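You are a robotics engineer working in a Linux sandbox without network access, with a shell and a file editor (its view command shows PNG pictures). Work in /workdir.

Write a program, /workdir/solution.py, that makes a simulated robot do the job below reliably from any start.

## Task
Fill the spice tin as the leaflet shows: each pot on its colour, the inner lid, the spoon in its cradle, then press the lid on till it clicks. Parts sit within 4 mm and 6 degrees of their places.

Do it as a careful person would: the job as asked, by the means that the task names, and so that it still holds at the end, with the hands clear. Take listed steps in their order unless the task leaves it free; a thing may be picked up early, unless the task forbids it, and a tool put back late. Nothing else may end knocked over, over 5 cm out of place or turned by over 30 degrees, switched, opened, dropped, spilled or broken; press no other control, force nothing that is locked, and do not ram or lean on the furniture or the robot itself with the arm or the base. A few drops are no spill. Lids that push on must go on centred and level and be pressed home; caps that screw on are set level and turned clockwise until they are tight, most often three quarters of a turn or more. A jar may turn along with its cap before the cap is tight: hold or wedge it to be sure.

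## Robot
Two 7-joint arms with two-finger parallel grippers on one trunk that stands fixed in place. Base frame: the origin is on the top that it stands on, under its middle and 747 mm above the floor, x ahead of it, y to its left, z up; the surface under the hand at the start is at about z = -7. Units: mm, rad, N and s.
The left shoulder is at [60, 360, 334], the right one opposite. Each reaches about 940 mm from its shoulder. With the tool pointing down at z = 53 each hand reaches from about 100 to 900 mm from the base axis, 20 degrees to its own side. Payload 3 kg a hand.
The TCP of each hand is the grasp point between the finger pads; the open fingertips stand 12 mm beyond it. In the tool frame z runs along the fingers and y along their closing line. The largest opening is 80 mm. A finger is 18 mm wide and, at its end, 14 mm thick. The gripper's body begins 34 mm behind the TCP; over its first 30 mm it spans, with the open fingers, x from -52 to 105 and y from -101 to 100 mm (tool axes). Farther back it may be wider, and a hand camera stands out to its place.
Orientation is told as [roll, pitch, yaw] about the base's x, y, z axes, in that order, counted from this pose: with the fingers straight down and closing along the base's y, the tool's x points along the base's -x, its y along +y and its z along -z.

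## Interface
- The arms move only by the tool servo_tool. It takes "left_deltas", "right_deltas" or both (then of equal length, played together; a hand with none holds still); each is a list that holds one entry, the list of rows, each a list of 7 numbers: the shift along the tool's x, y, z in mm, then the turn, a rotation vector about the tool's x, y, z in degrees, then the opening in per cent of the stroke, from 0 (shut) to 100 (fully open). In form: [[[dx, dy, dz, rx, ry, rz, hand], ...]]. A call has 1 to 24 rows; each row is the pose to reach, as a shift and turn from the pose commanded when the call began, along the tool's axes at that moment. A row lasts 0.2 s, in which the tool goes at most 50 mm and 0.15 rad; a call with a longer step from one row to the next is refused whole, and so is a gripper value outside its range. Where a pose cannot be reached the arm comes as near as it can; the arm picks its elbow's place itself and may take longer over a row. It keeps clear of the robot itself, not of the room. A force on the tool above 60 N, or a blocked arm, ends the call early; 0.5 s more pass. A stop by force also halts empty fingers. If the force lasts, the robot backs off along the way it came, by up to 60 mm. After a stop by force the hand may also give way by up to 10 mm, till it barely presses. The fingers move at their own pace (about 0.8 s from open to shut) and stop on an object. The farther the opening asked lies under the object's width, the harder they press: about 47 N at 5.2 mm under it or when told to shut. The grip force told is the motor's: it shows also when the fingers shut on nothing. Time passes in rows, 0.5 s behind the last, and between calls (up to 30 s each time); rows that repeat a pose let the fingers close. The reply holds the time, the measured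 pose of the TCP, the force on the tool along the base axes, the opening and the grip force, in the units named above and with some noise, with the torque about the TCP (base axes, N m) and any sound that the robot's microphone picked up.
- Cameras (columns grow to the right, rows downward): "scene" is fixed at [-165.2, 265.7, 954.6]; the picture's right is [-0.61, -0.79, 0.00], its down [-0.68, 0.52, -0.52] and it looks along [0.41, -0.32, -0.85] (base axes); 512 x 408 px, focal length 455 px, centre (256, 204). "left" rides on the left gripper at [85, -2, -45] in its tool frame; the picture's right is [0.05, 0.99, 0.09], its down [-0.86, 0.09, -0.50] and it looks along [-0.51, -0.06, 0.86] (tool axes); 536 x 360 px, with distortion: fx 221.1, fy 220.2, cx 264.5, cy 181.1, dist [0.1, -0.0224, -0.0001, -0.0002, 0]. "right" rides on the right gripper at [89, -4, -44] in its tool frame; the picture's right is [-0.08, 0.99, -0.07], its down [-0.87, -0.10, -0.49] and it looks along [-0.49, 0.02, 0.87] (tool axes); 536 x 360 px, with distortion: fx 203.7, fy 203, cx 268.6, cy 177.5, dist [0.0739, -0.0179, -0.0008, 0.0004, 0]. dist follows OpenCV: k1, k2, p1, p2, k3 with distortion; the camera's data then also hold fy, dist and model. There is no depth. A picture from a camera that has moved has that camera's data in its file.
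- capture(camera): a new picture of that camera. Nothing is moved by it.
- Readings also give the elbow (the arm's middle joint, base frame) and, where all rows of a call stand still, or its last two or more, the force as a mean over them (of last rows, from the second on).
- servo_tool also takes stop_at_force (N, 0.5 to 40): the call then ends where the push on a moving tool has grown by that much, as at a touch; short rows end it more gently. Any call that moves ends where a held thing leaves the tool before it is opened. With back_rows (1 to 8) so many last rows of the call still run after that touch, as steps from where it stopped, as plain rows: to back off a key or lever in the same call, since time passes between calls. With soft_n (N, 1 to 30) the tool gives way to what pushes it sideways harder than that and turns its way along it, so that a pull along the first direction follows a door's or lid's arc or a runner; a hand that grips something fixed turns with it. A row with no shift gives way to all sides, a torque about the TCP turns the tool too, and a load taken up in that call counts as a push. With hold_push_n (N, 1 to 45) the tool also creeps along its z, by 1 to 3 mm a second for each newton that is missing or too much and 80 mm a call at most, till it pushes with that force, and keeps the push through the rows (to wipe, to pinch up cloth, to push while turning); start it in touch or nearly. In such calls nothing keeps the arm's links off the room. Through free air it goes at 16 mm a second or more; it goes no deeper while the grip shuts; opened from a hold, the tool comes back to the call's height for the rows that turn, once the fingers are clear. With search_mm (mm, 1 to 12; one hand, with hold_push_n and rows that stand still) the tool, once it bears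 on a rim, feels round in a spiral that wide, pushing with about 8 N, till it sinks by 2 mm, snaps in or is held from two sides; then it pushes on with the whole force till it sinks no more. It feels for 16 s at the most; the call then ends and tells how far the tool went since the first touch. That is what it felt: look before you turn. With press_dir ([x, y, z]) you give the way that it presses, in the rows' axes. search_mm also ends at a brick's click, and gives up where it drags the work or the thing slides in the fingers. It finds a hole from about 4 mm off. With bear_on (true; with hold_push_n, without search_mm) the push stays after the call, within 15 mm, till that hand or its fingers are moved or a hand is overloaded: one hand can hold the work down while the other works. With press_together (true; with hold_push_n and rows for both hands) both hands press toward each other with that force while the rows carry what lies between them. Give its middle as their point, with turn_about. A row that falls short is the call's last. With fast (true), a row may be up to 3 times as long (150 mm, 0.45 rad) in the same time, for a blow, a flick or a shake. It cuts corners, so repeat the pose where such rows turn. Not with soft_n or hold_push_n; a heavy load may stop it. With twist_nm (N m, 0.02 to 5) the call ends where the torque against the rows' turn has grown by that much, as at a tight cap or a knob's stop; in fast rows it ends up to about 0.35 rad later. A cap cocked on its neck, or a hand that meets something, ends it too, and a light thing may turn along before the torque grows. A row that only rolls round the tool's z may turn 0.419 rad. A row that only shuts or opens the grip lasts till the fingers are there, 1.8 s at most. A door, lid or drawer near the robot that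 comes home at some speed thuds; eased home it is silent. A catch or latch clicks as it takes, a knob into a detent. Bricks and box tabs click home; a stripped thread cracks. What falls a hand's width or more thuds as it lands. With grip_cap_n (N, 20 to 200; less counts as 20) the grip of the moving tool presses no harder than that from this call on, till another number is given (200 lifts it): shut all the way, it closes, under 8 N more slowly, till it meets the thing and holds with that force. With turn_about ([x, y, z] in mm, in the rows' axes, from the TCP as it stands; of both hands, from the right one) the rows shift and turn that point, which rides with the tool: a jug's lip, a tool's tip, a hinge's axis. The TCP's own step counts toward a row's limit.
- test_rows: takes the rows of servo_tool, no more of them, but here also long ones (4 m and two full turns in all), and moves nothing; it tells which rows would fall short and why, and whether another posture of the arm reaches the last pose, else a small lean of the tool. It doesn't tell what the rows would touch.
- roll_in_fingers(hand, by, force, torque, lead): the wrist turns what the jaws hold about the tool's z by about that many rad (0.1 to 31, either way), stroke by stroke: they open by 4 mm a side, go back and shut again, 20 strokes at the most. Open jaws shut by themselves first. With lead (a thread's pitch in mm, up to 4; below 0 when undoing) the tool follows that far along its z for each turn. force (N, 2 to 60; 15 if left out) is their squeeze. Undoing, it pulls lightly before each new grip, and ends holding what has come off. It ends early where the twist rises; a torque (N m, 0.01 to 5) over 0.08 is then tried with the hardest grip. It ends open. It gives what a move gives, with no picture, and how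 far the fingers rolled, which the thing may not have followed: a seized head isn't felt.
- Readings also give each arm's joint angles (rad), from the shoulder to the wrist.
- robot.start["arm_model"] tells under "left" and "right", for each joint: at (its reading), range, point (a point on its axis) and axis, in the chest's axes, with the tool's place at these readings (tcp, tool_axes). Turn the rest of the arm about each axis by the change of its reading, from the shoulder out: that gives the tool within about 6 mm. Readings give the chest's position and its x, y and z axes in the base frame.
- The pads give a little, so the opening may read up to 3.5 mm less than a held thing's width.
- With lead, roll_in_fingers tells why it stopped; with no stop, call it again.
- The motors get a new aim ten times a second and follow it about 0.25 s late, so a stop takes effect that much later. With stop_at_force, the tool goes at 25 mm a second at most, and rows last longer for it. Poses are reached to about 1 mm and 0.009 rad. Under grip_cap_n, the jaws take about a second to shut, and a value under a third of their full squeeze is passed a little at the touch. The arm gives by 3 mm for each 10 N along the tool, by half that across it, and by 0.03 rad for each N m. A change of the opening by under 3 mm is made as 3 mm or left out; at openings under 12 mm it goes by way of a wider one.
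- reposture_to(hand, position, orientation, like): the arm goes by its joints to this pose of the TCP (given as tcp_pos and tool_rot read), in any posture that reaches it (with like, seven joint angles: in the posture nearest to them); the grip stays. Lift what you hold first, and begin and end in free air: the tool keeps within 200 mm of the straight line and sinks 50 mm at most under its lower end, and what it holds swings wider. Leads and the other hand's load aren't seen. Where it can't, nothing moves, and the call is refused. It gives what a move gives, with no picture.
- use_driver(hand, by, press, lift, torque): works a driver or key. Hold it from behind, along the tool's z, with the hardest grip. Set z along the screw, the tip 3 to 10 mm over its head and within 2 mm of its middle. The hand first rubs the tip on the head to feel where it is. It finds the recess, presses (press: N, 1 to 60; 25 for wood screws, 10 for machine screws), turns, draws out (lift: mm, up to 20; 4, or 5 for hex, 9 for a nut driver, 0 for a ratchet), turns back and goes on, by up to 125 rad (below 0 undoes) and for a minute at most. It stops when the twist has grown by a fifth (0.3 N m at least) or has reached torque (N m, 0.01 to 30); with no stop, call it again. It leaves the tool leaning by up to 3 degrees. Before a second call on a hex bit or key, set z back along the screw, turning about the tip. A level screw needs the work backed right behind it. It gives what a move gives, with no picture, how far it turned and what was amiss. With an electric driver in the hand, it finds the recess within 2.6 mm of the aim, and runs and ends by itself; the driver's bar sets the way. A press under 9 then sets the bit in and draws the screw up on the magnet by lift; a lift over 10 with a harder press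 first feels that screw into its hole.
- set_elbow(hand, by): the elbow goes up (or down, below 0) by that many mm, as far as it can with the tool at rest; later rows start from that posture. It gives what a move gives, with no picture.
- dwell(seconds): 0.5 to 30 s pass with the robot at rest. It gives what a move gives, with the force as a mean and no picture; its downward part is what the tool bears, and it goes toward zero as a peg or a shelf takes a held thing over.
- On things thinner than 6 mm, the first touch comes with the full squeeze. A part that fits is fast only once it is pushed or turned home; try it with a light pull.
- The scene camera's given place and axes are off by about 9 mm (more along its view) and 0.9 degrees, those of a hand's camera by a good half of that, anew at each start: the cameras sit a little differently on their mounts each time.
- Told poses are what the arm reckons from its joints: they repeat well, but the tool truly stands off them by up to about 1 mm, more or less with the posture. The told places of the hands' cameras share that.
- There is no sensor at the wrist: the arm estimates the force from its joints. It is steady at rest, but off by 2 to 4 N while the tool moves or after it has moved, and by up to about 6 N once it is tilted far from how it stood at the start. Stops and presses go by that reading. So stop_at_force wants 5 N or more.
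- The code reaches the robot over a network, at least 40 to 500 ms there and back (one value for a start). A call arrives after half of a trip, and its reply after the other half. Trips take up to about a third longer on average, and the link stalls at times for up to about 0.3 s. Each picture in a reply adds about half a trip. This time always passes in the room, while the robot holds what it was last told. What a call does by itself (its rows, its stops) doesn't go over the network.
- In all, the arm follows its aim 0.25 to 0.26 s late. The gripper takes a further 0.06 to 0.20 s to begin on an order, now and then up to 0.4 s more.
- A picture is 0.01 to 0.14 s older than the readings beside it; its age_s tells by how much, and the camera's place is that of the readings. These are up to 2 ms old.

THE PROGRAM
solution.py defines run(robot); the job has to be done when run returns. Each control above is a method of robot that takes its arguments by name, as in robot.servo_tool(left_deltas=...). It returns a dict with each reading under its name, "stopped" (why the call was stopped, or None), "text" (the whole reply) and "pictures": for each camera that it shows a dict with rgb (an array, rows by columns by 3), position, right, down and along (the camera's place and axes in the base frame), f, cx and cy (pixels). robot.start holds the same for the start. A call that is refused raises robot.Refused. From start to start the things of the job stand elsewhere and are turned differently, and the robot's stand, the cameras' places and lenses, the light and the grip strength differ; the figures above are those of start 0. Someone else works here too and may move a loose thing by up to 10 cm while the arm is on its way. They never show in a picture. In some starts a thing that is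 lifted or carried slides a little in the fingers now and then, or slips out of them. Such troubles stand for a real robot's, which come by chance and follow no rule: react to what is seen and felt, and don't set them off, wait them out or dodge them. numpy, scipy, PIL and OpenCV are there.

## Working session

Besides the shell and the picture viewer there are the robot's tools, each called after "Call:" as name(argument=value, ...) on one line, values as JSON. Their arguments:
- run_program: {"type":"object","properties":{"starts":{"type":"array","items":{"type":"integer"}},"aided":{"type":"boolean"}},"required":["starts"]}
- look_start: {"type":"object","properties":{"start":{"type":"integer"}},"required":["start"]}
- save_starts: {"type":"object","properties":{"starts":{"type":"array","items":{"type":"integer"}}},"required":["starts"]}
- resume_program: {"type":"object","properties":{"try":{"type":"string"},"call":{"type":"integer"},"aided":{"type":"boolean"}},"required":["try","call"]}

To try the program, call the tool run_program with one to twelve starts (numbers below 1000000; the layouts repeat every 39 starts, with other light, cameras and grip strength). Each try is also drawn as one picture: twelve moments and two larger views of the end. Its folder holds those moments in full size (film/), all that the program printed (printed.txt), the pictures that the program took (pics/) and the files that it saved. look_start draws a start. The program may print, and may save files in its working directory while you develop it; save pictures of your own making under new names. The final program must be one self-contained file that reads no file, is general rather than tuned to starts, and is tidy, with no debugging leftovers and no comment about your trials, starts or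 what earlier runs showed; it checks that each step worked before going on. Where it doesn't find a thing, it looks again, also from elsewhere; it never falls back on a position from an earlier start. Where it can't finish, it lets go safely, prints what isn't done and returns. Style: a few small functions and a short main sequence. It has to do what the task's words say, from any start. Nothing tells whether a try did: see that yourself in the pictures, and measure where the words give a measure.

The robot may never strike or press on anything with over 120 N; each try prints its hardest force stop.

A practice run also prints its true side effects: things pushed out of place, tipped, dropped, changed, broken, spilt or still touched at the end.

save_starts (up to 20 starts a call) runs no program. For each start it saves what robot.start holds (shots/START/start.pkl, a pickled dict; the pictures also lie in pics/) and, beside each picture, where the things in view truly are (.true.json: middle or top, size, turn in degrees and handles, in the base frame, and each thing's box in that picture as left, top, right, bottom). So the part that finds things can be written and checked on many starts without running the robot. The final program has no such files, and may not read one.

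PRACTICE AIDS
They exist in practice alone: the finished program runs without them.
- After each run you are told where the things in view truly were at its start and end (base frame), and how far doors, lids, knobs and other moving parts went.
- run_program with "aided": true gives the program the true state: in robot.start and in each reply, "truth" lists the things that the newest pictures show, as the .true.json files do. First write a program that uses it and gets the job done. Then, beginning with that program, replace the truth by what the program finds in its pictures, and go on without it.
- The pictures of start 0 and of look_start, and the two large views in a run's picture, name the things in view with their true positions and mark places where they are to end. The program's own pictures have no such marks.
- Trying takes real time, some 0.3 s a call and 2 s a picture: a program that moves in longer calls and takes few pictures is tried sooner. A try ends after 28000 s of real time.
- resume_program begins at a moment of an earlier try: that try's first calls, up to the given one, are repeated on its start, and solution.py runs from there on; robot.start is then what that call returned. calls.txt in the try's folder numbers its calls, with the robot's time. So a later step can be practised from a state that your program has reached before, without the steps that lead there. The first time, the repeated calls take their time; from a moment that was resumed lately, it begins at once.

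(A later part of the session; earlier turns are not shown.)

```bash
cd /workdir; ./lg.py 024 | cut -c1-520
```

```text
== 024_start14
 ~ ~ ~ s1.005/sc0.87 ~ ~ ~ s1.005/sc0.78 [spoon c[ 265.5 -250.8 20.5] yaw-72.1 tilt0.0 ERR [ 4.5 -0.8 -1.5] dyaw 10.9 ttilt 0]
85 pur: L dz1.0 | 147 red: right STOPOVER [310.4 202.3 10.7] ~ ~ t15 !!158.3 right arm can't move red pot!! <SEEK #26 T red e1 tilt19/20> - right STOPOVER [310.4 202.3 10.7] t1 ~ t15 !!190.6 right arm can't move red pot!! <SEEK #32 T red e1 tilt19/20> right STOPOVER [310.4 202.3 10.7] t1 ~ t15 !!219.3 right arm can't move red pot!! <SEEK #37 T red e1 tilt19/20> right STOPOVER [310.4 202.3 10.7] t1 ~ t15 !!243.2 right arm can't move red pot!! <SEEK #42 T red e1 tilt19/20> - right STOPOVER [310.4 202.3 10.7] t1 ~ t15
== 024_start23
 ~ ~ ~ s0.941/sc0.84 ~ ~ ~ s0.939/sc0.87 [lid c[ 268.7 -553.4 23.1] yaw2.4 tilt3.3 ERR [-2.3 -0.4 -2.9] ttilt 5 (55.4s)]
83 pur: L dz-0.4 | 145 red: R ~ ~ t1 !!163.4 right arm stopped: stopped in row 1 (right hand): arm was blocked (arm near robot's body); commanded pos!! t2 !!169.8 reposture_to it found no way there; nothing moved!! !!169.8 right arm finds no way: it found no way there; nothing moved!! <SEEK #30 T red e1 tilt0/0> - R dz0.3
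222 yel: R dz-0.4 | 257 ora: R dz-0.1 | 288 gre: R dz0.2 {#51 green ok sc0.63 mm0.46 e0.4 dt0}
317 blu: R dz0.1 | 347 bla: R {#59 black held ok sc0.51 mm-1.00 e0.8 dt0} dz0.2 =1.8/0.0 =2.1/0.0
391 inn: R dz0.3 | 426 spo: R ~ {#71 spoon ok sc0.61 mm0.18 e1.0 dt4} {#72 spoon ok sc0.54 mm0.24 e0.9 dt0} dz3.1
477 lid: R {#80 lid ok sc0.78 mm0.18 e2.2 dt0} dz0.9 (heard: snap) =1.8/0.0 END 529.9 cpu 73.5
== 024_start24
 ~ ~ ~ s0.938/sc0.81 ~ ~ ~ s0.939/sc0.80 | 73 pur: L dz-0.2 | 133 red: L dz2.5 | 163 yel: L dz1.0 | 197 ora: L dz0.5 | 231 gre: L dz0.4 {#39 green LOST sc0.49 mm0.72 e0.5 dt0} <SEEK #42 T green e1 tilt3/0> =0.4/3.7
278 blu: L dz0.5 | 336 bla: L ~ dz0.2 {#52 black ok sc0.40 mm0.20 e1.1 dt0} =2.3/2.9 {#55 green ok sc0.64 mm0.26 e2.9 dt4} NOT3.7/4.2
382 gre: <SEEK #60 T green e1 tilt0/0> | 401 inn: L ~ dz0.5 | 468 spo: L {#68 spoon ok sc0.52 mm0.20 e0.7 dt0} dz3.1 {#71 spoon ok sc0.70 mm0.20 e1.6 dt6} NOT1.4/6.1 <SEEK #74 T spoon e1 tilt0/0> {#77 spoon ok sc0.70 mm0.22 e2.6 dt9} NOT2.5/9.1
528 spo: <SEEK #82 T spoon e2 tilt0/0> =2.4/3.0
540 lid: L dz1.4 (heard: snap) END 597.6 cpu 127.
== 024_start26
 ~ ~ ~ s1.008/sc0.85 ~ ~ ~ s1.007/sc0.84 [red pot c[140. 125.2 29.8] yaw9.8 tilt15.2 ERR [ 3. -1.8 -1.2] ttilt 21] [spoon c[ 253.7 -275.3 17.5] yaw-72.3 tilt0.0 ERR [ 3.7 -0.3 -1.5] dyaw 11.7 ttilt 0] [lid c[ 281.5 -539.9 23.3] yaw3.8 tilt3.6 ERR [-0.5 1.1 -3.7] ttilt 5 (49.8s)]
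76 pur: L dz0.5 | 136 red: L !!139.8 left arm can't move red pot!! <SEEK #27 T red e1 tilt20/21> - R ~ ~ dz-0.1
197 yel: R dz-0.3 | 229 ora: R dz0.3 | 259 gre: R dz-0.5 | 289 blu: R dz0.3 | 325 bla: R dz-0.1 | 366 inn: R dz-0.3 {#67 tin ok sc0.41 mm0.25 e0.8 dt0}
404 spo: L ~ ~ {#68 spoon LOST sc0.36 mm-1.00 e3.7 dt0} !!417.2 spoon has moved!! <SEEK #73 T spoon e2 tilt0/0> {#73 tin ok sc0.43 mm0.25 e0.8 dt0} L {#74 spoon ok sc0.41 mm0.17 e1.7 dt0} {#75 spoon ok sc0.58 mm0.32 e2.1 dt3} {#76 tin ok sc0.50 mm0.25 e0.9 dt0} dz5.6 =1.4/2.3 =1.1/2.4 =0.5/2.4
500 lid: R ~ ~ SLIP <SEEK #89 T lid e2 tilt0/0> - R dz0.7 (heard: snap) =1.9/0.0 END 599.7 cpu 90.0
== 024_start27
 ~ ~ ~ s1.051/sc0.81 ~ ~ ~ s1.052/sc0.80 | 73 pur: L dz1.1 | 135 red: L dz0.9 | 167 yel: L - !!177.5 way to yellow pot has changed!! <SEEK #31 T yellow e0 tilt0/0> L dz0.3
230 ora: L dz0.6 | 266 gre: L t1 ~ dz1.0 | 305 blu: left STOPOVER [323.1 108.6 6.1] dz0.1 R ~ ~ t15 !!358.1 right arm can't move blue pot!! <SEEK #56 T blue e1 tilt0/0> R t1 ~ t15 !!392.1 right arm can't move blue pot!! <SEEK #61 T blue e0 tilt0/0> {#61 tin ok sc0.73 mm0.25 e3.0 dt0} R t1 ~ t15 !!420.2 right arm can't move blue pot!! <SEEK #66 T blue e1 tilt0/0> - R t1 ~ t15 !!453.1 right arm can't move blue pot!! <SEEK #72 T blue e0 tilt0/0> R t1 ~ t15 !!478.9 right arm can't move blue pot!! <SEEK #77 T blue e0 ti
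== 024_start28
 ~ ~ ~ s0.966/sc0.84 ~ ~ ~ s0.964/sc0.86 | 80 pur: L dz-0.2 | 140 red: L dz-0.2 | 168 yel: L dz-0.3 | 203 ora: R ~ ~ dz0.9 | 243 gre: R dz0.2 {#41 green ok sc0.78 mm0.44 e0.4 dt0}
273 blu: R dz0.1 | 303 bla: R SLIP <SEEK #53 T black e1 tilt90/90> right STOPOVER [432.3 126.5 18.2] dz-1.2 <SEEK #61 T black e1 tilt0/0> R dz0.4
450 inn: R dz0.2 | 488 spo: L ~ ~ {#76 spoon ok sc0.51 mm0.10 e1.0 dt0} dz2.0 =1.6/2.4 =0.7/2.1
543 lid: L {#87 lid held ok sc0.44 mm-1.00 e0.9 dt0} dz1.3 (heard: snap) END 589.8 cpu 92.3
== 024_start29
 ~ ~ ~ s1.011/sc0.84 ~ ~ ~ s1.012/sc0.87 | 80 pur: left STOPOVER [353.1 430.2 9.2] (heard: thud) SLIP <SEEK #22 T purple e1 tilt0/0> left STOPOVER [353.1 430.2 9.2] dz0.5 L dz0.2
205 red: L dz0.6 | 237 yel: L dz-0.3 | 273 ora: left STOPOVER [353.1 430.2 9.2] dz1.1 L dz0.3
339 gre: L dz1.9 | 371 blu: L ~ dz0.2 | 409 bla: L dz0.5 | 453 inn: L dz0.4 | 492 spo: L {#77 spoon ok sc0.54 mm0.16 e0.6 dt0} {#78 spoon ok sc0.67 mm0.20 e1.8 dt6} {#79 spoon held ok sc0.68 mm-1.00 e1.5 dt6} dz2.1
535 lid: L dz3.0 (heard: snap) =1.8/0.0 END 583.1 cpu 68.4
== 024_start31
 ~ ~ ~ s0.968/sc0.86 ~ ~ ~ s0.966/sc0.87 [orange pot c[139.3 528.2 25.5] yaw7.1 tilt11.4 ERR [ 2.3 -0.8 -4.5] ttilt 17] [spoon c[243.3 54.9 18.2] yaw-75.3 tilt0.0 ERR [ 4.3 -1.1 -2.8] dyaw 10.7 ttilt 0]
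96 pur: L dz0.1 | 164 red: L dz1.2 | 201 yel: L dz1.0 | 239 ora: left STOPOVER [345.3 -58.2 9.8] {#31 orange LOST sc0.41 mm-1.00 e4.5 dt6} !!247.1 orange pot has moved!! <SEEK #36 T orange e0 tilt15/17> left STOPOVER [345.3 -58.2 9.8] dz1.5 L dz1.0
350 gre: L dz0.5 {#51 green ok sc0.62 mm0.48 e0.6 dt0}
389 blu: L t1 ~ dz0.5 | 430 bla: L dz1.0 {#61 black ok sc0.52 mm0.14 e0.7 dt0}
484 inn: L ~ dz0.3 | 531 spo: L {#71 spoon ok sc0.63 mm0.14 e5.7 dt1} {#72 spoon ok sc0.66 mm0.16 e0.4 dt4} {#73 spoon held ok sc0.71 mm-1.00 e1.1 dt4} dz3.3 {#75 spoon ok sc0.81 mm0.16 e1.0 dt10} NOT2.2/10.3 <SEEK #78 T spoon e2 tilt0/0> =2.9/1.6 =2.2/1.0 =2.1/0.8
606 lid: L {#83 lid ok sc0.79 mm0.13 e2.3 dt1} dz0.6 (heard: snap) END 665.1 cpu 74.4
== 024_start32
 ~ ~ ~ s0.948/sc0.85 ~ ~ ~ s0.946/sc0.86 | 77 pur: L dz1.0 | 138 red: L dz-0.3 | 166 yel: L dz0.9 | 198 ora: R ~ ~ dz0.6 | 235 gre: R dz0.6 | 265 blu: R dz0.8 | 294 bla: R dz-0.0 | 335 inn: R dz0.1 | 367 spo: R {#61 spoon ok sc0.51 mm0.20 e0.5 dt4} {#62 spoon ok sc0.59 mm0.24 e2.7 dt10} !!385.2 right arm stopped: out of reach!! !!387.3 right arm stopped: out of reach!! !!389.2 right arm stopped: out of reach!! !!391.3 right arm stopped: out of reach!! !!393.3 right arm stopped: out of reach!! !!395.2 right arm stop
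== 024_start34
 ~ ~ ~ s1.017/sc0.83 ~ ~ ~ s1.018/sc0.82 | 65 pur: L dz0.5 | 126 red: L dz0.7 | 154 yel: L dz0.0 | 186 ora: L dz0.5 | 217 gre: L dz0.3 | 246 blu: L dz0.1 | 280 bla: L dz0.3 {#49 black ok sc0.43 mm0.25 e0.3 dt0} =1.6/2.9 {#52 green ok sc0.55 mm0.43 e0.2 dt0}
322 inn: L dz0.1 | 354 spo: L {#61 spoon held ok sc0.64 mm-1.00 e0.6 dt3} dz2.0 =1.0/2.2
395 lid: L dz0.1 (heard: snap) END 443.1 cpu 69.0
== 024_start36
 ~ ~ ~ s0.946/sc0.79 ~ ~ ~ s0.946/sc0.83 | 81 pur: L dz0.3 | 142 red: L dz0.8 | 172 yel: R ~ ~ JAM5.9 dz-0.0 | 221 ora: R dz0.0 | 253 gre: R dz0.2 | 284 blu: R dz0.2 | 314 bla: R dz0.2 {#55 black ok sc0.49 mm0.04 e0.8 dt0}
358 inn: R dz0.3 | 395 spo: L ~ ~ dz2.3 =2.1/0.0 {#66 tin ok sc0.49 mm0.25 e1.5 dt0} {#69 spoon ok sc0.53 mm0.10 e0.4 dt0}
448 lid: R ~ ~ {#70 tin ok sc0.54 mm0.25 e0.7 dt0} SLIP <SEEK #77 T lid e2 tilt0/0> {#77 tin ok sc0.53 mm0.25 e1.2 dt0} R {#78 tin ok sc0.54 mm0.25 e0.4 dt0} (heard: snap) dz-0.4 <SEEK #86 T lid e1 tilt0/0> right STOPOVER [242.8 171.4 2.8] JAM60.4 JAM60.5 JAM60.4 !!587.0 lid doesn't go in!! <SEEK #96 T lid e1 tilt0/0> right STOPOVER [242.8 171.4 2.8] JAM60.2 JAM60.5 JAM60.4 !!644.4 lid doesn't go in!! <SEEK #106 T lid e1 tilt0/0> right STOPOVER [242.8 171.4 2.8] JAM60.4 {#110 lid held ok sc0.52 mm-1.00 e1.8 dt0} JA
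== 024_start38
 ~ ~ ~ s1.027/sc0.83 ~ ~ ~ s1.027/sc0.86 | 75 pur: R ~ ~ dz0.8 | 141 red: R dz0.9 | 172 yel: R dz0.7 | 202 ora: R dz0.8 | 232 gre: R dz0.7 {#41 green ok sc0.73 mm0.44 e0.7 dt0}
263 blu: R {#42 blue ok sc0.76 mm0.21 e2.3 dt0} - !!273.6 way to blue pot has changed!! <SEEK #48 T blue e1 tilt0/0> R dz1.0
318 bla: R dz0.4 | 357 inn: R dz0.3 | 389 spo: L ~ ~ dz3.4 {#72 spoon ok sc0.82 mm0.25 e0.9 dt8} NOT0.9/8.4 <SEEK #75 T spoon e2 tilt0/0> =2.6/2.1 =2.8/2.0
467 lid: R ~ ~ {#80 lid ok sc0.76 mm0.27 e2.6 dt1} dz0.0 (heard: snap) END 528.7 cpu 82.8
```

```bash
cd /workdir && f(){ awk -v a=$2 -v b=$3 '$1>=a && $1<=b' runs/024_start$1/log.txt | sed 's/right hand would fall short: //; s/left hand would fall short: //; s/another posture of the arm reaches the last pose/AP/; s/the arm would meet/meet/' | cut -c1-${4:-200}; }; f 14 147 159; f 14 186 191 | tail -17; echo; f 27 345 359; echo; f 32 367 388 260; echo; f 23 155 170 330
```

```text
 147.6      servo l [319.9 -39.2 153.9] rot [ -0.   1. -54.] F [-0.9 -0.4 -1.3] w 23.8 q [ 0.5  0.1  0.5  2.5 -0.1  0.6  0.1] 
 147.6   track #21 ok sc0.83 mm0.18 purple pot c[319.2 -37.7  41.7] yaw-93.6 tilt0.0 ERR [ 0.2  0.3 -0.3] ttilt 0 (0.1s)
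 147.6   seated? True [0.7 0. ] (0.0s)
 147.6   track #21 ok sc0.63 mm0.25 tin c[319.4 -37.7  47.9] yaw-83.2 tilt0.0 ERR [ 0.4  0.3 -0.1] dyaw -0.2 ttilt 0 (0.2s)
 147.6   seated? True [0.5 0. ] (0.0s)
 147.6 PUT red pot
 147.6   seated? False [343.9  19.8] (0.0s)
 147.6   move right STOPOVER [310.4 202.3  10.7] (0.9s)
 150.7      servo l [320.3 -39.8 320.2] rot [ -0.   1. -54.] F [ 0.3 -0.4 -0.8] w 23.8 q [ 0.5 -0.2  0.5  2.3  0.1  1.  -0. ] 
 154.4      repos l [492.  631.8 319.9] rot [ 0. -0. 32.] F [-1.2 -1.  -0.3] w 23.8 q [ 0.7 -0.3 -1.2  2.2 -0.4  1.1  0.3] 
 158.3      repos r [108.5 117.4 320.2] rot [ -0.   0. 152.] F [0.5 1.1 1.2] w 80.1 q [ 1.5 -0.2  0.   2.3 -0.   1.  -1.2] 
 158.3      test row 7, 8 (row 7: meet the robot's body; short by 95.0 mm and 0.0 rad; AP)
 158.3      test row 7, 8 (row 7: meet the robot's body; short by 95.0 mm and 0.0 rad; AP)
 158.3      test row 7, 8 (row 7: meet the robot's body; short by 95.0 mm and 0.0 rad; AP)
 158.3      test row 7, 8 (row 7: meet the robot's body; short by 95.0 mm and 0.0 rad; AP)
 158.3      test row 7, 8 (row 7: meet the robot's body; short by 95.0 mm and 0.0 rad; AP)
 158.3      test row 7, 8 (row 7: meet the robot's body; short by 95.0 mm and 0.0 rad; AP)
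 158.3      test row 7, 8 (row 7: meet the robot's body; short by 95.0 mm and 0.0 rad; AP)
 158.3      test row 7, 8 (row 7: meet the robot's body; short by 95.0 mm and 0.0 rad; AP)
 158.3      test row 7, 8 (row 7: meet the robot's body; short by 95.0 mm and 0.0 rad; AP)
 158.3      test row 7, 8 (row 7: meet the robot's body; short by 95.0 mm and 0.0 rad; AP)
 158.3      test row 7, 8 (row 7: meet the robot's body; short by 95.0 mm and 0.0 rad; AP)
 158.3      test row 7, 8 (row 7: meet the robot's body; short by 95.0 mm and 0.0 rad; AP)
 158.3      test row 7, 8 (row 7: meet the robot's body; short by 95.0 mm and 0.0 rad; AP)
 158.3      test row 7, 8 (row 7: meet the robot's body; short by 95.0 mm and 0.0 rad; AP)
 158.3      test row 7, 8 (row 7: meet the robot's body; short by 95.0 mm and 0.0 rad; AP)
 158.3 TROUBLE the right arm can't move the red pot
 190.6      repos r [108.4 116.8 320. ] rot [  0.   0. 115.] F [0.5 0.  0.2] w 80.1 q [ 1.4 -0.2  0.   2.3  0.   1.  -0.6] 
 190.6      test row 7 (row 7: meet the robot's body; short by 42.0 mm and 0.0 rad; AP)
 190.6      test row 7 (row 7: meet the robot's body; short by 42.0 mm and 0.0 rad; AP)
 190.6      test row 7 (row 7: meet the robot's body; short by 42.0 mm and 0.0 rad; AP)
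 190.6      test row 7 (row 7: meet the robot's body; short by 42.0 mm and 0.0 rad; AP)
 190.6      test row 7 (row 7: meet the robot's body; short by 42.0 mm and 0.0 rad; AP)
 190.6      test row 7 (row 7: meet the robot's body; short by 42.0 mm and 0.0 rad; AP)
 190.6      test row 7 (row 7: meet the robot's body; short by 42.0 mm and 0.0 rad; AP)
 190.6      test row 7 (row 7: meet the robot's body; short by 42.0 mm and 0.0 rad; AP)
 190.6      test row 7 (row 7: meet the robot's body; short by 42.0 mm and 0.0 rad; AP)
 190.6      test row 7 (row 7: meet the robot's body; short by 42.0 mm and 0.0 rad; AP)
 190.6      test row 7 (row 7: meet the robot's body; short by 42.0 mm and 0.0 rad; AP)
 190.6      test row 7 (row 7: meet the robot's body; short by 42.0 mm and 0.0 rad; AP)
 190.6      test row 7 (row 7: meet the robot's body; short by 42.0 mm and 0.0 rad; AP)
 190.6      test row 7 (row 7: meet the robot's body; short by 42.0 mm and 0.0 rad; AP)
 190.6      test row 7 (row 7: meet the robot's body; short by 42.0 mm and 0.0 rad; AP)
 190.6 TROUBLE the right arm can't move the red pot

 346.3      servo l [327.9 106.4 154.9] rot [ -0.  10. -30.] F [-1.3  0.2 -1.3] w 24.7 q [-1.2  0.3  1.9  2.7 -0.4  0.8  0.5] 
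 346.3   track #51 ok sc0.72 mm0.23 blue pot c[323.1 108.3  34.1] yaw-91.0 tilt0.0 ERR [0.1 1.3 0.1] ttilt 0 (0.1s)
 346.3   seated? False [297.5   0. ] (0.0s)
 346.3   seated? False [297.5   0. ] (0.0s)
 346.3   move right (0.5s)
 349.0      servo l [328.  106.8 320.2] rot [ -0.  10. -30.] F [-0.4  0.4 -1.5] w 24.7 q [-1.5  0.7  2.3  2.5 -0.4  1.3  0.6] 
 354.5      repos l [349.5 779.9 319.7] rot [ 0.  0. 55.] F [ 0.8  0.2 -0.3] w 24.7 q [-0.5 -0.1 -0.5  2.2 -0.1  1.   0. ] 
 358.1      repos r [294.8  58.1 319.9] rot [ -0.   0. 164.] F [ 0.7 -0.4  1.9] w 80.1 q [ 1.1 -0.2  0.   2.3  0.   1.  -1.8] 
 358.1      test row 14, 15, 16, 17, 18 (row 14: meet the other arm; short by 55.0 mm and 0.035 rad; AP)
 358.1      test row 14, 15, 16, 17, 18 (row 14: meet the other arm; short by 55.0 mm and 0.035 rad; AP)
 358.1      test row 14, 15, 16, 17, 18 (row 14: meet the other arm; short by 55.0 mm and 0.035 rad; AP)
 358.1      test row 14, 15, 16, 17, 18 (row 14: meet the other arm; short by 55.0 mm and 0.035 rad; AP)
 358.1      test row 14, 15, 16, 17, 18 (row 14: meet the other arm; short by 55.0 mm and 0.035 rad; AP)
 358.1      test row 14, 15, 16, 17, 18 (row 14: meet the other arm; short by 55.0 mm and 0.035 rad; AP)
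 358.1      test row 14, 15, 16, 17, 18 (row 14: meet the other arm; short by 55.0 mm and 0.035 rad; AP)
 358.1      test row 14, 15, 16, 17, 18 (row 14: meet the other arm; short by 55.0 mm and 0.035 rad; AP)
 358.1      test row 14, 15, 16, 17, 18 (row 14: meet the other arm; short by 55.0 mm and 0.035 rad; AP)
 358.1      test row 14, 15, 16, 17, 18 (row 14: meet the other arm; short by 55.0 mm and 0.035 rad; AP)
 358.1      test row 14, 15, 16, 17, 18 (row 14: meet the other arm; short by 55.0 mm and 0.035 rad; AP)
 358.1      test row 14, 15, 16, 17, 18 (row 14: meet the other arm; short by 55.0 mm and 0.035 rad; AP)
 358.1      test row 14, 15, 16, 17, 18 (row 14: meet the other arm; short by 55.0 mm and 0.035 rad; AP)
 358.1      test row 14, 15, 16, 17, 18 (row 14: meet the other arm; short by 55.0 mm and 0.035 rad; AP)
 358.1      test row 14, 15, 16, 17, 18 (row 14: meet the other arm; short by 55.0 mm and 0.035 rad; AP)
 358.1 TROUBLE the right arm can't move the blue pot

 367.9      servo r [293.3 -75.  139.2] rot [  0.  -3. 150.] F [-1.1 -0.3  0.6] w 24.8 q [ 0.7 -0.1  0.2  2.8  0.2  0.5 -1.9] 
 367.9   track #60 ok sc0.72 mm0.07 inner lid c[292.1 -73.7  69.9] yaw-87.8 tilt0.0 ERR [ 0.1  0.3 -0.1] dyaw 0.2 ttilt 0 (0.2s)
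 367.9   seated? True [0.5 0.4] (0.0s)
 367.9   track #60 ok sc0.79 mm0.25 tin c[292.3 -72.9  39.6] yaw-87.4 tilt0.0 ERR [-0.7  0.1  0.6] dyaw -0.4 ttilt 0 (0.5s)
 367.9   seated? True [0.8 0.4] (0.0s)
 367.9 PUT spoon
 367.9   seated? False [206.6   1.3] (0.0s)
 367.9   move right (0.1s)
 372.7      servo r [ 220.4 -274.3  140.3] rot [ 0. 45. 94.] F [ 1.4 -1.9  0.2] w 24.8 q [ 0.8 -0.3  0.1  3.  -0.5  1.1 -0.3] 
 372.7   track #61 ok sc0.51 mm0.20 spoon c[ 221.5 -273.4   14.8] yaw-86.0 tilt4.2 ERR [ 0.5 -0.4 -0.2] dyaw 1.0 ttilt 0 (0.1s)
 375.9      servo r [ 218.8 -248.5  139.2] rot [-4. 35. 91.] F [ 1.9 -2.1  1.4] w 37.8 q [ 1.7 -0.6 -0.9  3.  -0.9  1.3 -0. ] 
 380.0      servo r [ 217.1 -230.    55.4] rot [-4. 35. 92.] F [ 0.9 -0.1  2. ] w 37.8 q [ 1.9  0.1 -0.9  3.  -0.6  0.7 -0.1] 
 380.0   track #62 ok sc0.59 mm0.24 spoon c[ 221.8 -273.2   12.3] yaw-86.3 tilt10.4 ERR [ 0.8 -0.2 -2.7] dyaw 0.7 ttilt 0 (0.1s)
 382.6      servo r [ 218.2 -249.6   28.8] rot [-10.  31.  88.] F [0.3 0.1 0.7] w 37.8 q [ 1.5  0.2 -0.6  3.  -0.9  0.5  0.2] 
 384.2      servo r [ 218.1 -249.7   28.7] rot [-10.  31.  88.] F [0.4 0.2 0.8] w 21.2 q [ 1.5  0.2 -0.6  3.  -0.9  0.5  0.2] 
 385.2      servo r [ 218.3 -249.4   41.9] rot [-9. 31. 89.] F [ 0.9 -0.5  1.4] w 21.2 q [ 0.9  0.1 -0.1  3.  -1.   0.6  0.2] right hand out of reach, approached as far as the arm can: row 2 (row 2: joint 4 at its end (1 is at the shoulder); short by 19.0 mm a
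 385.2 TROUBLE the right arm stopped: out of reach
 386.4      servo r [ 218.3 -249.3   41.8] rot [-9. 31. 89.] F [ 0.6 -0.5  1.4] w 21.2 q [ 0.9  0.1 -0.1  3.  -1.   0.6  0.2] 
 387.3      servo r [ 218.1 -249.4   42.7] rot [-9. 31. 89.] F [ 0.8 -0.7  1.3] w 21.2 q [ 0.7  0.1  0.1  3.  -1.   0.6  0.2] right hand out of reach, approached as far as the arm can: row 1 (row 1: joint 4 at its end (1 is at the shoulder); short by 12.0 mm a
 387.3 TROUBLE the right arm stopped: out of reach

 155.9      repos r [ 93.5 118.2 319.5] rot [ -0.   0. 110.] F [-1.   0.9  0. ] w 80.1 q [ 1.5 -0.2  0.   2.3 -0.   1.  -0.4] 
 155.9      test row 7 (row 7: meet the robot's body; short by 34.0 mm and 0.0 rad; AP)
 158.3      servo r [100.7 230.2 141.7] rot [  0. -30.  80.] F [-1.5 -0.4  0.8] w 29.7 q [ 1.7  0.4 -0.2  2.4 -0.3 -0.1  0.4] 
 158.3   track #22 ok sc0.69 mm0.13 red pot c[101.5 229.1  31. ] yaw4.5 tilt0.0 ERR [ 0.5 -0.9 -1. ] ttilt 0 (0.1s)
 160.7      servo r [101.8 229.1 140. ] rot [  0. -30.  79.] F [-1.9  0.6  0.4] w 29.7 q [ 1.7  0.4 -0.2  2.4 -0.3 -0.1  0.4] 
 162.6      servo r [100.5 225.1 125. ] rot [ -0. -30.  80.] F [-1.8  0.  -0.5] w 29.7 q [ 1.7  0.4 -0.3  2.4 -0.3 -0.2  0.4] stops so far: 1 | stopped in row 1 (right hand): the arm was blocked (arm near the robot's body); the commanded pose is now the measured one
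 163.4      servo r [101.9 228.6 140.6] rot [  1. -30.  79.] F [-0.9  0.1 -0.7] w 29.7 q [ 1.7  0.4 -0.2  2.4 -0.3 -0.1  0.4] stops so far: 1
 163.4 TROUBLE the right arm stopped: stopped in row 1 (right hand): the arm was blocked (arm near the robot's body); the commanded pose is now the measured one
 164.5      servo r [ 99.7 216.3 161.1] rot [  1. -30.  79.] F [-1.7  1.2 -0.1] w 29.7 q [ 1.7  0.3 -0.3  2.4 -0.3 -0.1  0.4] stops so far: 1
 165.6      servo r [ 99.9 216.7 161.3] rot [  1. -30.  79.] F [-1.5  1.1 -0.3] w 29.7 q [ 1.7  0.3 -0.3  2.4 -0.3 -0.1  0.4] stops so far: 1
 167.8      servo r [113.  167.1 201.8] rot [ -0.  -9. 101.] F [-1.7  1.6 -0.8] w 29.7 q [ 1.2  0.1  0.2  2.4  0.   0.5 -0.3] stops so far: 1
 167.8      test row 6 (row 6: meet the other arm; short by 7.0 mm and 0.087 rad; no clear posture reaches the last pose from here; it does with the tool turned by [0.192, 0.
 167.8      test row 6 (row 6: meet the other arm; short by 7.0 mm and 0.087 rad; no clear posture reaches the last pose from here; it does with the tool turned by [0.192, 0.
 169.8      servo r [113.4 167.3 320.1] rot [ -0.  -9. 101.] F [-1.   0.2 -0.4] w 29.7 q [ 1.2 -0.1  0.2  2.3  0.1  0.8 -0.4] stops so far: 1
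 169.8    REFUSED reposture_to it found no way there; nothing moved
 169.8 TROUBLE the right arm finds no way: it found no way there; nothing moved
```

```bash
cd /workdir && cat mk.sh && cat src/a_head.py src/b_parts.py
```

```text
#!/bin/bash
cd /workdir; cat src/[a-h]_*.py > solution.py; [ "$1" = dev ] && cat src/z_tail.py >> solution.py; [ -n "$2" ] && cat $2 >> solution.py; python3 -m py_compile solution.py; wc -l solution.py
"""Fill the spice tin: seven pots, the inner lid, the spoon, then press the lid on.

Lengths are in mm. A pose is a 4 x 4 matrix in the base frame; a thing's own frame lies
in the middle of its foot, with z up. Things are found by matching their outlines to the
pictures of the hand cameras.
"""
import copy
import itertools
import re
from collections import namedtuple
from contextlib import suppress

import cv2
import numpy as np
from numpy.lib.stride_tricks import sliding_window_view
from numpy.linalg import inv, norm
from scipy.optimize import linear_sum_assignment
from scipy.spatial.transform import Rotation


# ---------------------------------------------------------------- poses

def shift(x=0.0, y=0.0, z=0.0):
    pose = np.eye(4)
    pose[:3, 3] = x, y, z
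    return pose


def turn(x=0.0, y=0.0, z=0.0):
    pose = np.eye(4)
    pose[:3, :3] = cv2.Rodrigues(np.array([x, y, z], float))[0]
    return pose


def grow(factor):
    return np.diag([factor, factor, factor, 1.0])


def apply(pose, points):
    return points @ pose[:3, :3].T + pose[:3, 3]


def apart(poses, pose):
    """How far poses are from a pose, with a degree counting about as much as 1.5 mm."""
    return norm((poses - pose) @ grow(60), axis=(-2, -1))


def heading(pose):
    """The turn about the vertical of a roughly upright frame."""
    return np.arctan2(pose[1, 0] - pose[0, 1], pose[0, 0] + pose[1, 1])


def wrap(angle):
    return (angle + np.pi) % (2 * np.pi) - np.pi


def around(count):
    return np.arange(count) * 2 * np.pi / count


def unit(vectors):
    return vectors / (norm(vectors, axis=-1, keepdims=True) + 1e-9)


def lattice(*axes):
    return np.array(list(itertools.product(*axes)), float)


DOWN = turn(y=np.pi)


# ---------------------------------------------------------------- the parts

def loop(half_x, half_y=None, x=0.0, y=0.0, corner=None):
    """Evenly spaced points, anticlockwise, on a circle, an oval or a rounded box."""
    half = np.array([half_x, half_y or half_x], float)
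    bend = half if corner is None else corner
    angle = (np.arange(73) + 0.5) * np.pi / 36
    rays = np.c_[np.cos(angle), np.sin(angle)]
    points = (x, y) + np.sign(rays) * (half - bend) + rays * bend
    run = np.r_[0, np.cumsum(norm(np.diff(points, axis=0), axis=1))]
    stops = np.linspace(0, run[-1], int(16 + run[-1] / 7), endpoint=False)
    return np.column_stack([np.interp(stops, run, column) for column in points.T])


def at_height(plan, z):
    return np.concatenate([plan, np.full((len(plan), 1), z)], axis=1)


def disc(radius, bottom, top):
    return 0, 0, 0, radius, bottom, top


# Sizes are those of a set with a 200 mm tin; the true scale is measured on the tin.
# walls: (loop, bottom, top); tubes: (x, y, inner radius, outer radius, bottom, top);
# skin: points that show the colour.
Shape = namedtuple("Shape", "walls tubes skin hold is_round")
# places: (x, width, angle askew) at which to grip; tips: the fingertips' height.
Hold = namedtuple("Hold", "places tips")

WELLS = np.r_[[(0.0, 0.0)], 63.4 * np.c_[np.cos(around(6)), np.sin(around(6))]]
FLOOR, WELL_TOP, LEDGE, LID_SEAT, RIM = 4.0, 14.0, 60.0, 64.0, 74.0
CRADLE = shift(0, -48, LEDGE + 6)
BOARD = 12.0
ON_SIDE, ON_KNOB = 1.57, 2.43  # the tilts at which a toppled pot rests

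TIN = Shape(
    walls=[(loop(99.8), RIM, RIM), (loop(96.5), RIM, RIM), (loop(93), LEDGE, LEDGE)]
    + [(loop(21.5, x=x, y=y), 4.4, 4.4) for x, y in WELLS],
    tubes=[(0, 0, 96.5, 100, 0, RIM), (0, 0, 93, 100, 0, LEDGE), disc(93, -60, FLOOR)]
    + [(x, y, 29, 31.7, 0, WELL_TOP) for x, y in WELLS],
    skin=at_height(loop(12), 4.4), hold=None, is_round=False)
POT = Shape(
    walls=[(loop(27.4), 1.0, 36.1), (loop(27.5), 36.1, 36.1), (loop(22.3), 36.3, 36.3),
           (loop(7.8), 34.3, 52.2)],
    tubes=[disc(27.3, 0, 34), (0, 0, 22.3, 27.3, 0, 36), disc(7.8, 34, 52.7)],
    skin=np.vstack([at_height(loop(r), z) for r, z in ((27.5, 7), (27.5, 30), (25, 36), (8, 46))]),
    hold=Hold([(0, 15.5, 0)], 37.5), is_round=True)
INNER_LID = Shape(
    walls=[(loop(95.6), 2.2, 2.2), (loop(9), 3, 17.5), (loop(50, 17, y=-48, corner=11), 3, 9.5)],
    tubes=[disc(95.6, 0, 2.5), disc(9, 3, 18.3)]
    + [(x, -48, 0, 15, 3, 6) for x in (-33, -11, 11, 33)],
    skin=np.vstack([at_height(loop(5), 18.3), at_height(loop(40, 9, y=-48), 6)]),
    hold=Hold([(0, 18, 0)], 4.5), is_round=False)
SPOON = Shape(
    walls=[(loop(17, 12, x=-27), 7.7, 7.7), (loop(15.7, 10.7, x=-27), 7.7, 7.7),
           (loop(27.3, 5.5, x=16.7, corner=4), 2.5, 6.5)],
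    tubes=[(-27, 0, 0, 11, 0, 8)] + [(x, 0, 0, 4.5, 0, 8) for x in range(-11, 40, 10)],
    skin=np.vstack([at_height(loop(12, 7, x=-27), 8), at_height(loop(22, 2, x=17), 8)]),
    hold=Hold([(2, 11, 0), (17, 11, 0), (33, 11, 0), (-27, 24, 0), (15, 11, 0.6), (15, 11, -0.6)], 3.0),
    is_round=False)
LID = Shape(
    walls=[(loop(103.8), 22, 22), (loop(104.4), 0, 21.2), (loop(15), 22.5, 42.5)],
    tubes=[disc(104.4, 0, 21.5), disc(15, 22, 44)],
    skin=np.vstack([at_height(loop(9), 44), at_height(loop(15.2), 34)]),
    hold=Hold([(0, 30, 0)], 24.5), is_round=True)

# Colours as red, green and blue shares of the white board's.
POT_COLOURS = {  # in the leaflet's order
    "purple": (0.54, 0.37, 0.66), "red": (0.74, 0.29, 0.28), "yellow": (0.94, 0.81, 0.27),
    "orange": (0.95, 0.53, 0.28), "green": (0.36, 0.57, 0.33), "blue": (0.33, 0.47, 0.79),
    "black": (0.29, 0.29, 0.29)}
BRASS, WALNUT = (0.74, 0.62, 0.29), (0.50, 0.38, 0.30)


class Thing:
    def __init__(self, name, shape, scale=1.0, pose=None, colour=None, seat=None):
        self.name, self.shape, self.scale, self.pose = name, shape, scale, pose
        self.colour, self.seat = colour, seat
        self.radius = scale * max(np.hypot(x, y) + r for x, y, _, r, _, _ in shape.tubes)
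        self.height = scale * max(tube[5] for tube in shape.tubes)

    def at(self, pose):
        twin = copy.copy(self)
        twin.pose = pose
        return twin

    @property
    def middle(self):
        return apply(self.pose, np.array([0, 0, self.height / 2]))

    @property
    def corners(self):
        return apply(self.frame, np.vstack([at_height(plan, z) for plan, *ends in self.shape.walls for z in ends]))

    @property
    def is_toppled(self):
        return self.shape is POT and self.pose[2, 2] < 0.6

    @property
    def frame(self):
        return self.pose @ grow(self.scale)

    def settled(self):
        """This thing, turned about its middle to the nearest tilt at which it can rest on a flat top."""
        tilt = np.arccos(np.clip(self.pose[2, 2], -1, 1))
        change = min(np.array([0, ON_SIDE, ON_KNOB] if self.shape is POT else [0]) - tilt, key=abs)
        axis = unit(np.cross((0, 0, 1), self.pose[:3, 2]))
        return self.at(shift(*self.middle) @ turn(*change * axis) @ shift(*-self.middle) @ self.pose)

    def resting(self, attitude, level):
        """This thing at the origin in that attitude, with its lowest point at that level."""
        return self.at(shift(z=level - self.at(attitude).corners[:, 2].min()) @ attitude)

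    def hides(self, points, eye):
        """Which of the points lie behind this thing, seen from the eye."""
        points, eye = apply(inv(self.frame), points), apply(inv(self.frame), eye)
        x, y, inner, outer, bottom, top = np.array(self.shape.tubes).T[..., None]
        dx, dy, dz = (eye - points).T + 1e-9
        px, py = points[:, 0] - x, points[:, 1] - y
        ends = (np.array([bottom + 0.6, top - 0.6]) - points[:, 2]) / dz
        enter, leave = np.clip(np.sort(ends, axis=0), 0, 1)
        nearest = np.clip(-(px * dx + py * dy) / (dx * dx + dy * dy), enter, leave)
        first, middle, last = (np.hypot(px + t * dx, py + t * dy) for t in (enter, nearest, leave))
        crossed = (middle < outer - 0.6) & (np.maximum(first, last) > inner + 0.6)
        return (crossed & (leave > enter)).any(axis=0)

    def distance(self, points):
        """How far the points are from this thing (below zero inside it)."""
        px, py, pz = np.moveaxis(apply(inv(self.frame), points), -1, 0)
        least = np.inf
        for x, y, inner, outer, bottom, top in self.shape.tubes:
            radius = np.sqrt((px - x) ** 2 + (py - y) ** 2)
            across = np.maximum(radius - outer, inner - radius)
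            least = np.minimum(least, np.maximum(across, np.maximum(pz - top, bottom - pz)))
        return least * self.scale

    def offset(self, pose):
        """How far this thing is from that pose, in mm and in degrees."""
        step = inv(pose) @ self.pose
        cosine = step[2, 2] if self.shape.is_round else (np.trace(step[:3, :3]) - 1) / 2
        return norm(self.middle - self.at(pose).middle), np.degrees(np.arccos(np.clip(cosine, -1, 1)))


def silhouette(shape, eye):
    """Points on the outline of a shape as the eye sees it, and the outline's directions."""
    points, tangents = [], []
    for plan, bottom, top in shape.walls:
        along = at_height(unit(np.roll(plan, -1, axis=0) - np.roll(plan, 1, axis=0)), 0)
        facing = along[:, 1] * (eye[0] - plan[:, 0]) > along[:, 0] * (eye[1] - plan[:, 1])
        for z, shown in ((top, facing != (eye[2] > top)), (bottom, facing | (eye[2] < bottom))):
            points.append(at_height(plan[shown], z))
            tangents.append(along[shown])
        flanks = plan[facing != np.roll(facing, 1)]
        for z in np.arange(bottom + 2, top - 1, 3.0):
            points.append(at_height(flanks, z))
            tangents.append(at_height(0 * flanks, 1))
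    return np.vstack(points), np.vstack(tangents)


def restings(thing, levels, tilts=(0,)):
    """The ways in which a thing may rest on those levels, at those tilts."""
    slants = [turn(tilt * np.cos(way), tilt * np.sin(way)) for tilt in tilts for way in around(int(1 + 24 * np.sin(tilt)))]
    yaws = around(1 if thing.shape.is_round else 24)
    return [thing.resting(slant @ turn(z=yaw) @ shift(z=-thing.height / 3), level)
            for slant in slants for yaw in yaws for level in levels]


def joined(tin, contents):
    """The tin and the parts in it as one thing."""
    walls, tubes = list(TIN.walls), list(TIN.tubes)
    for part in contents:
        place, z = apply(inv(tin.frame), part.middle)[:2], part.seat[2, 3]
        spin = turn(z=heading(inv(tin.pose) @ part.pose))[:2, :2]
        walls += [(plan @ spin.T + place, bottom + z, top + z) for plan, bottom, top in part.shape.walls]
        tubes += [np.add((*spin @ tube[:2], *tube[2:]), (*place, 0, 0, z, z)) for tube in part.shape.tubes]
    return Thing(tin.name, TIN._replace(walls=walls, tubes=tubes), tin.scale, tin.pose)
```

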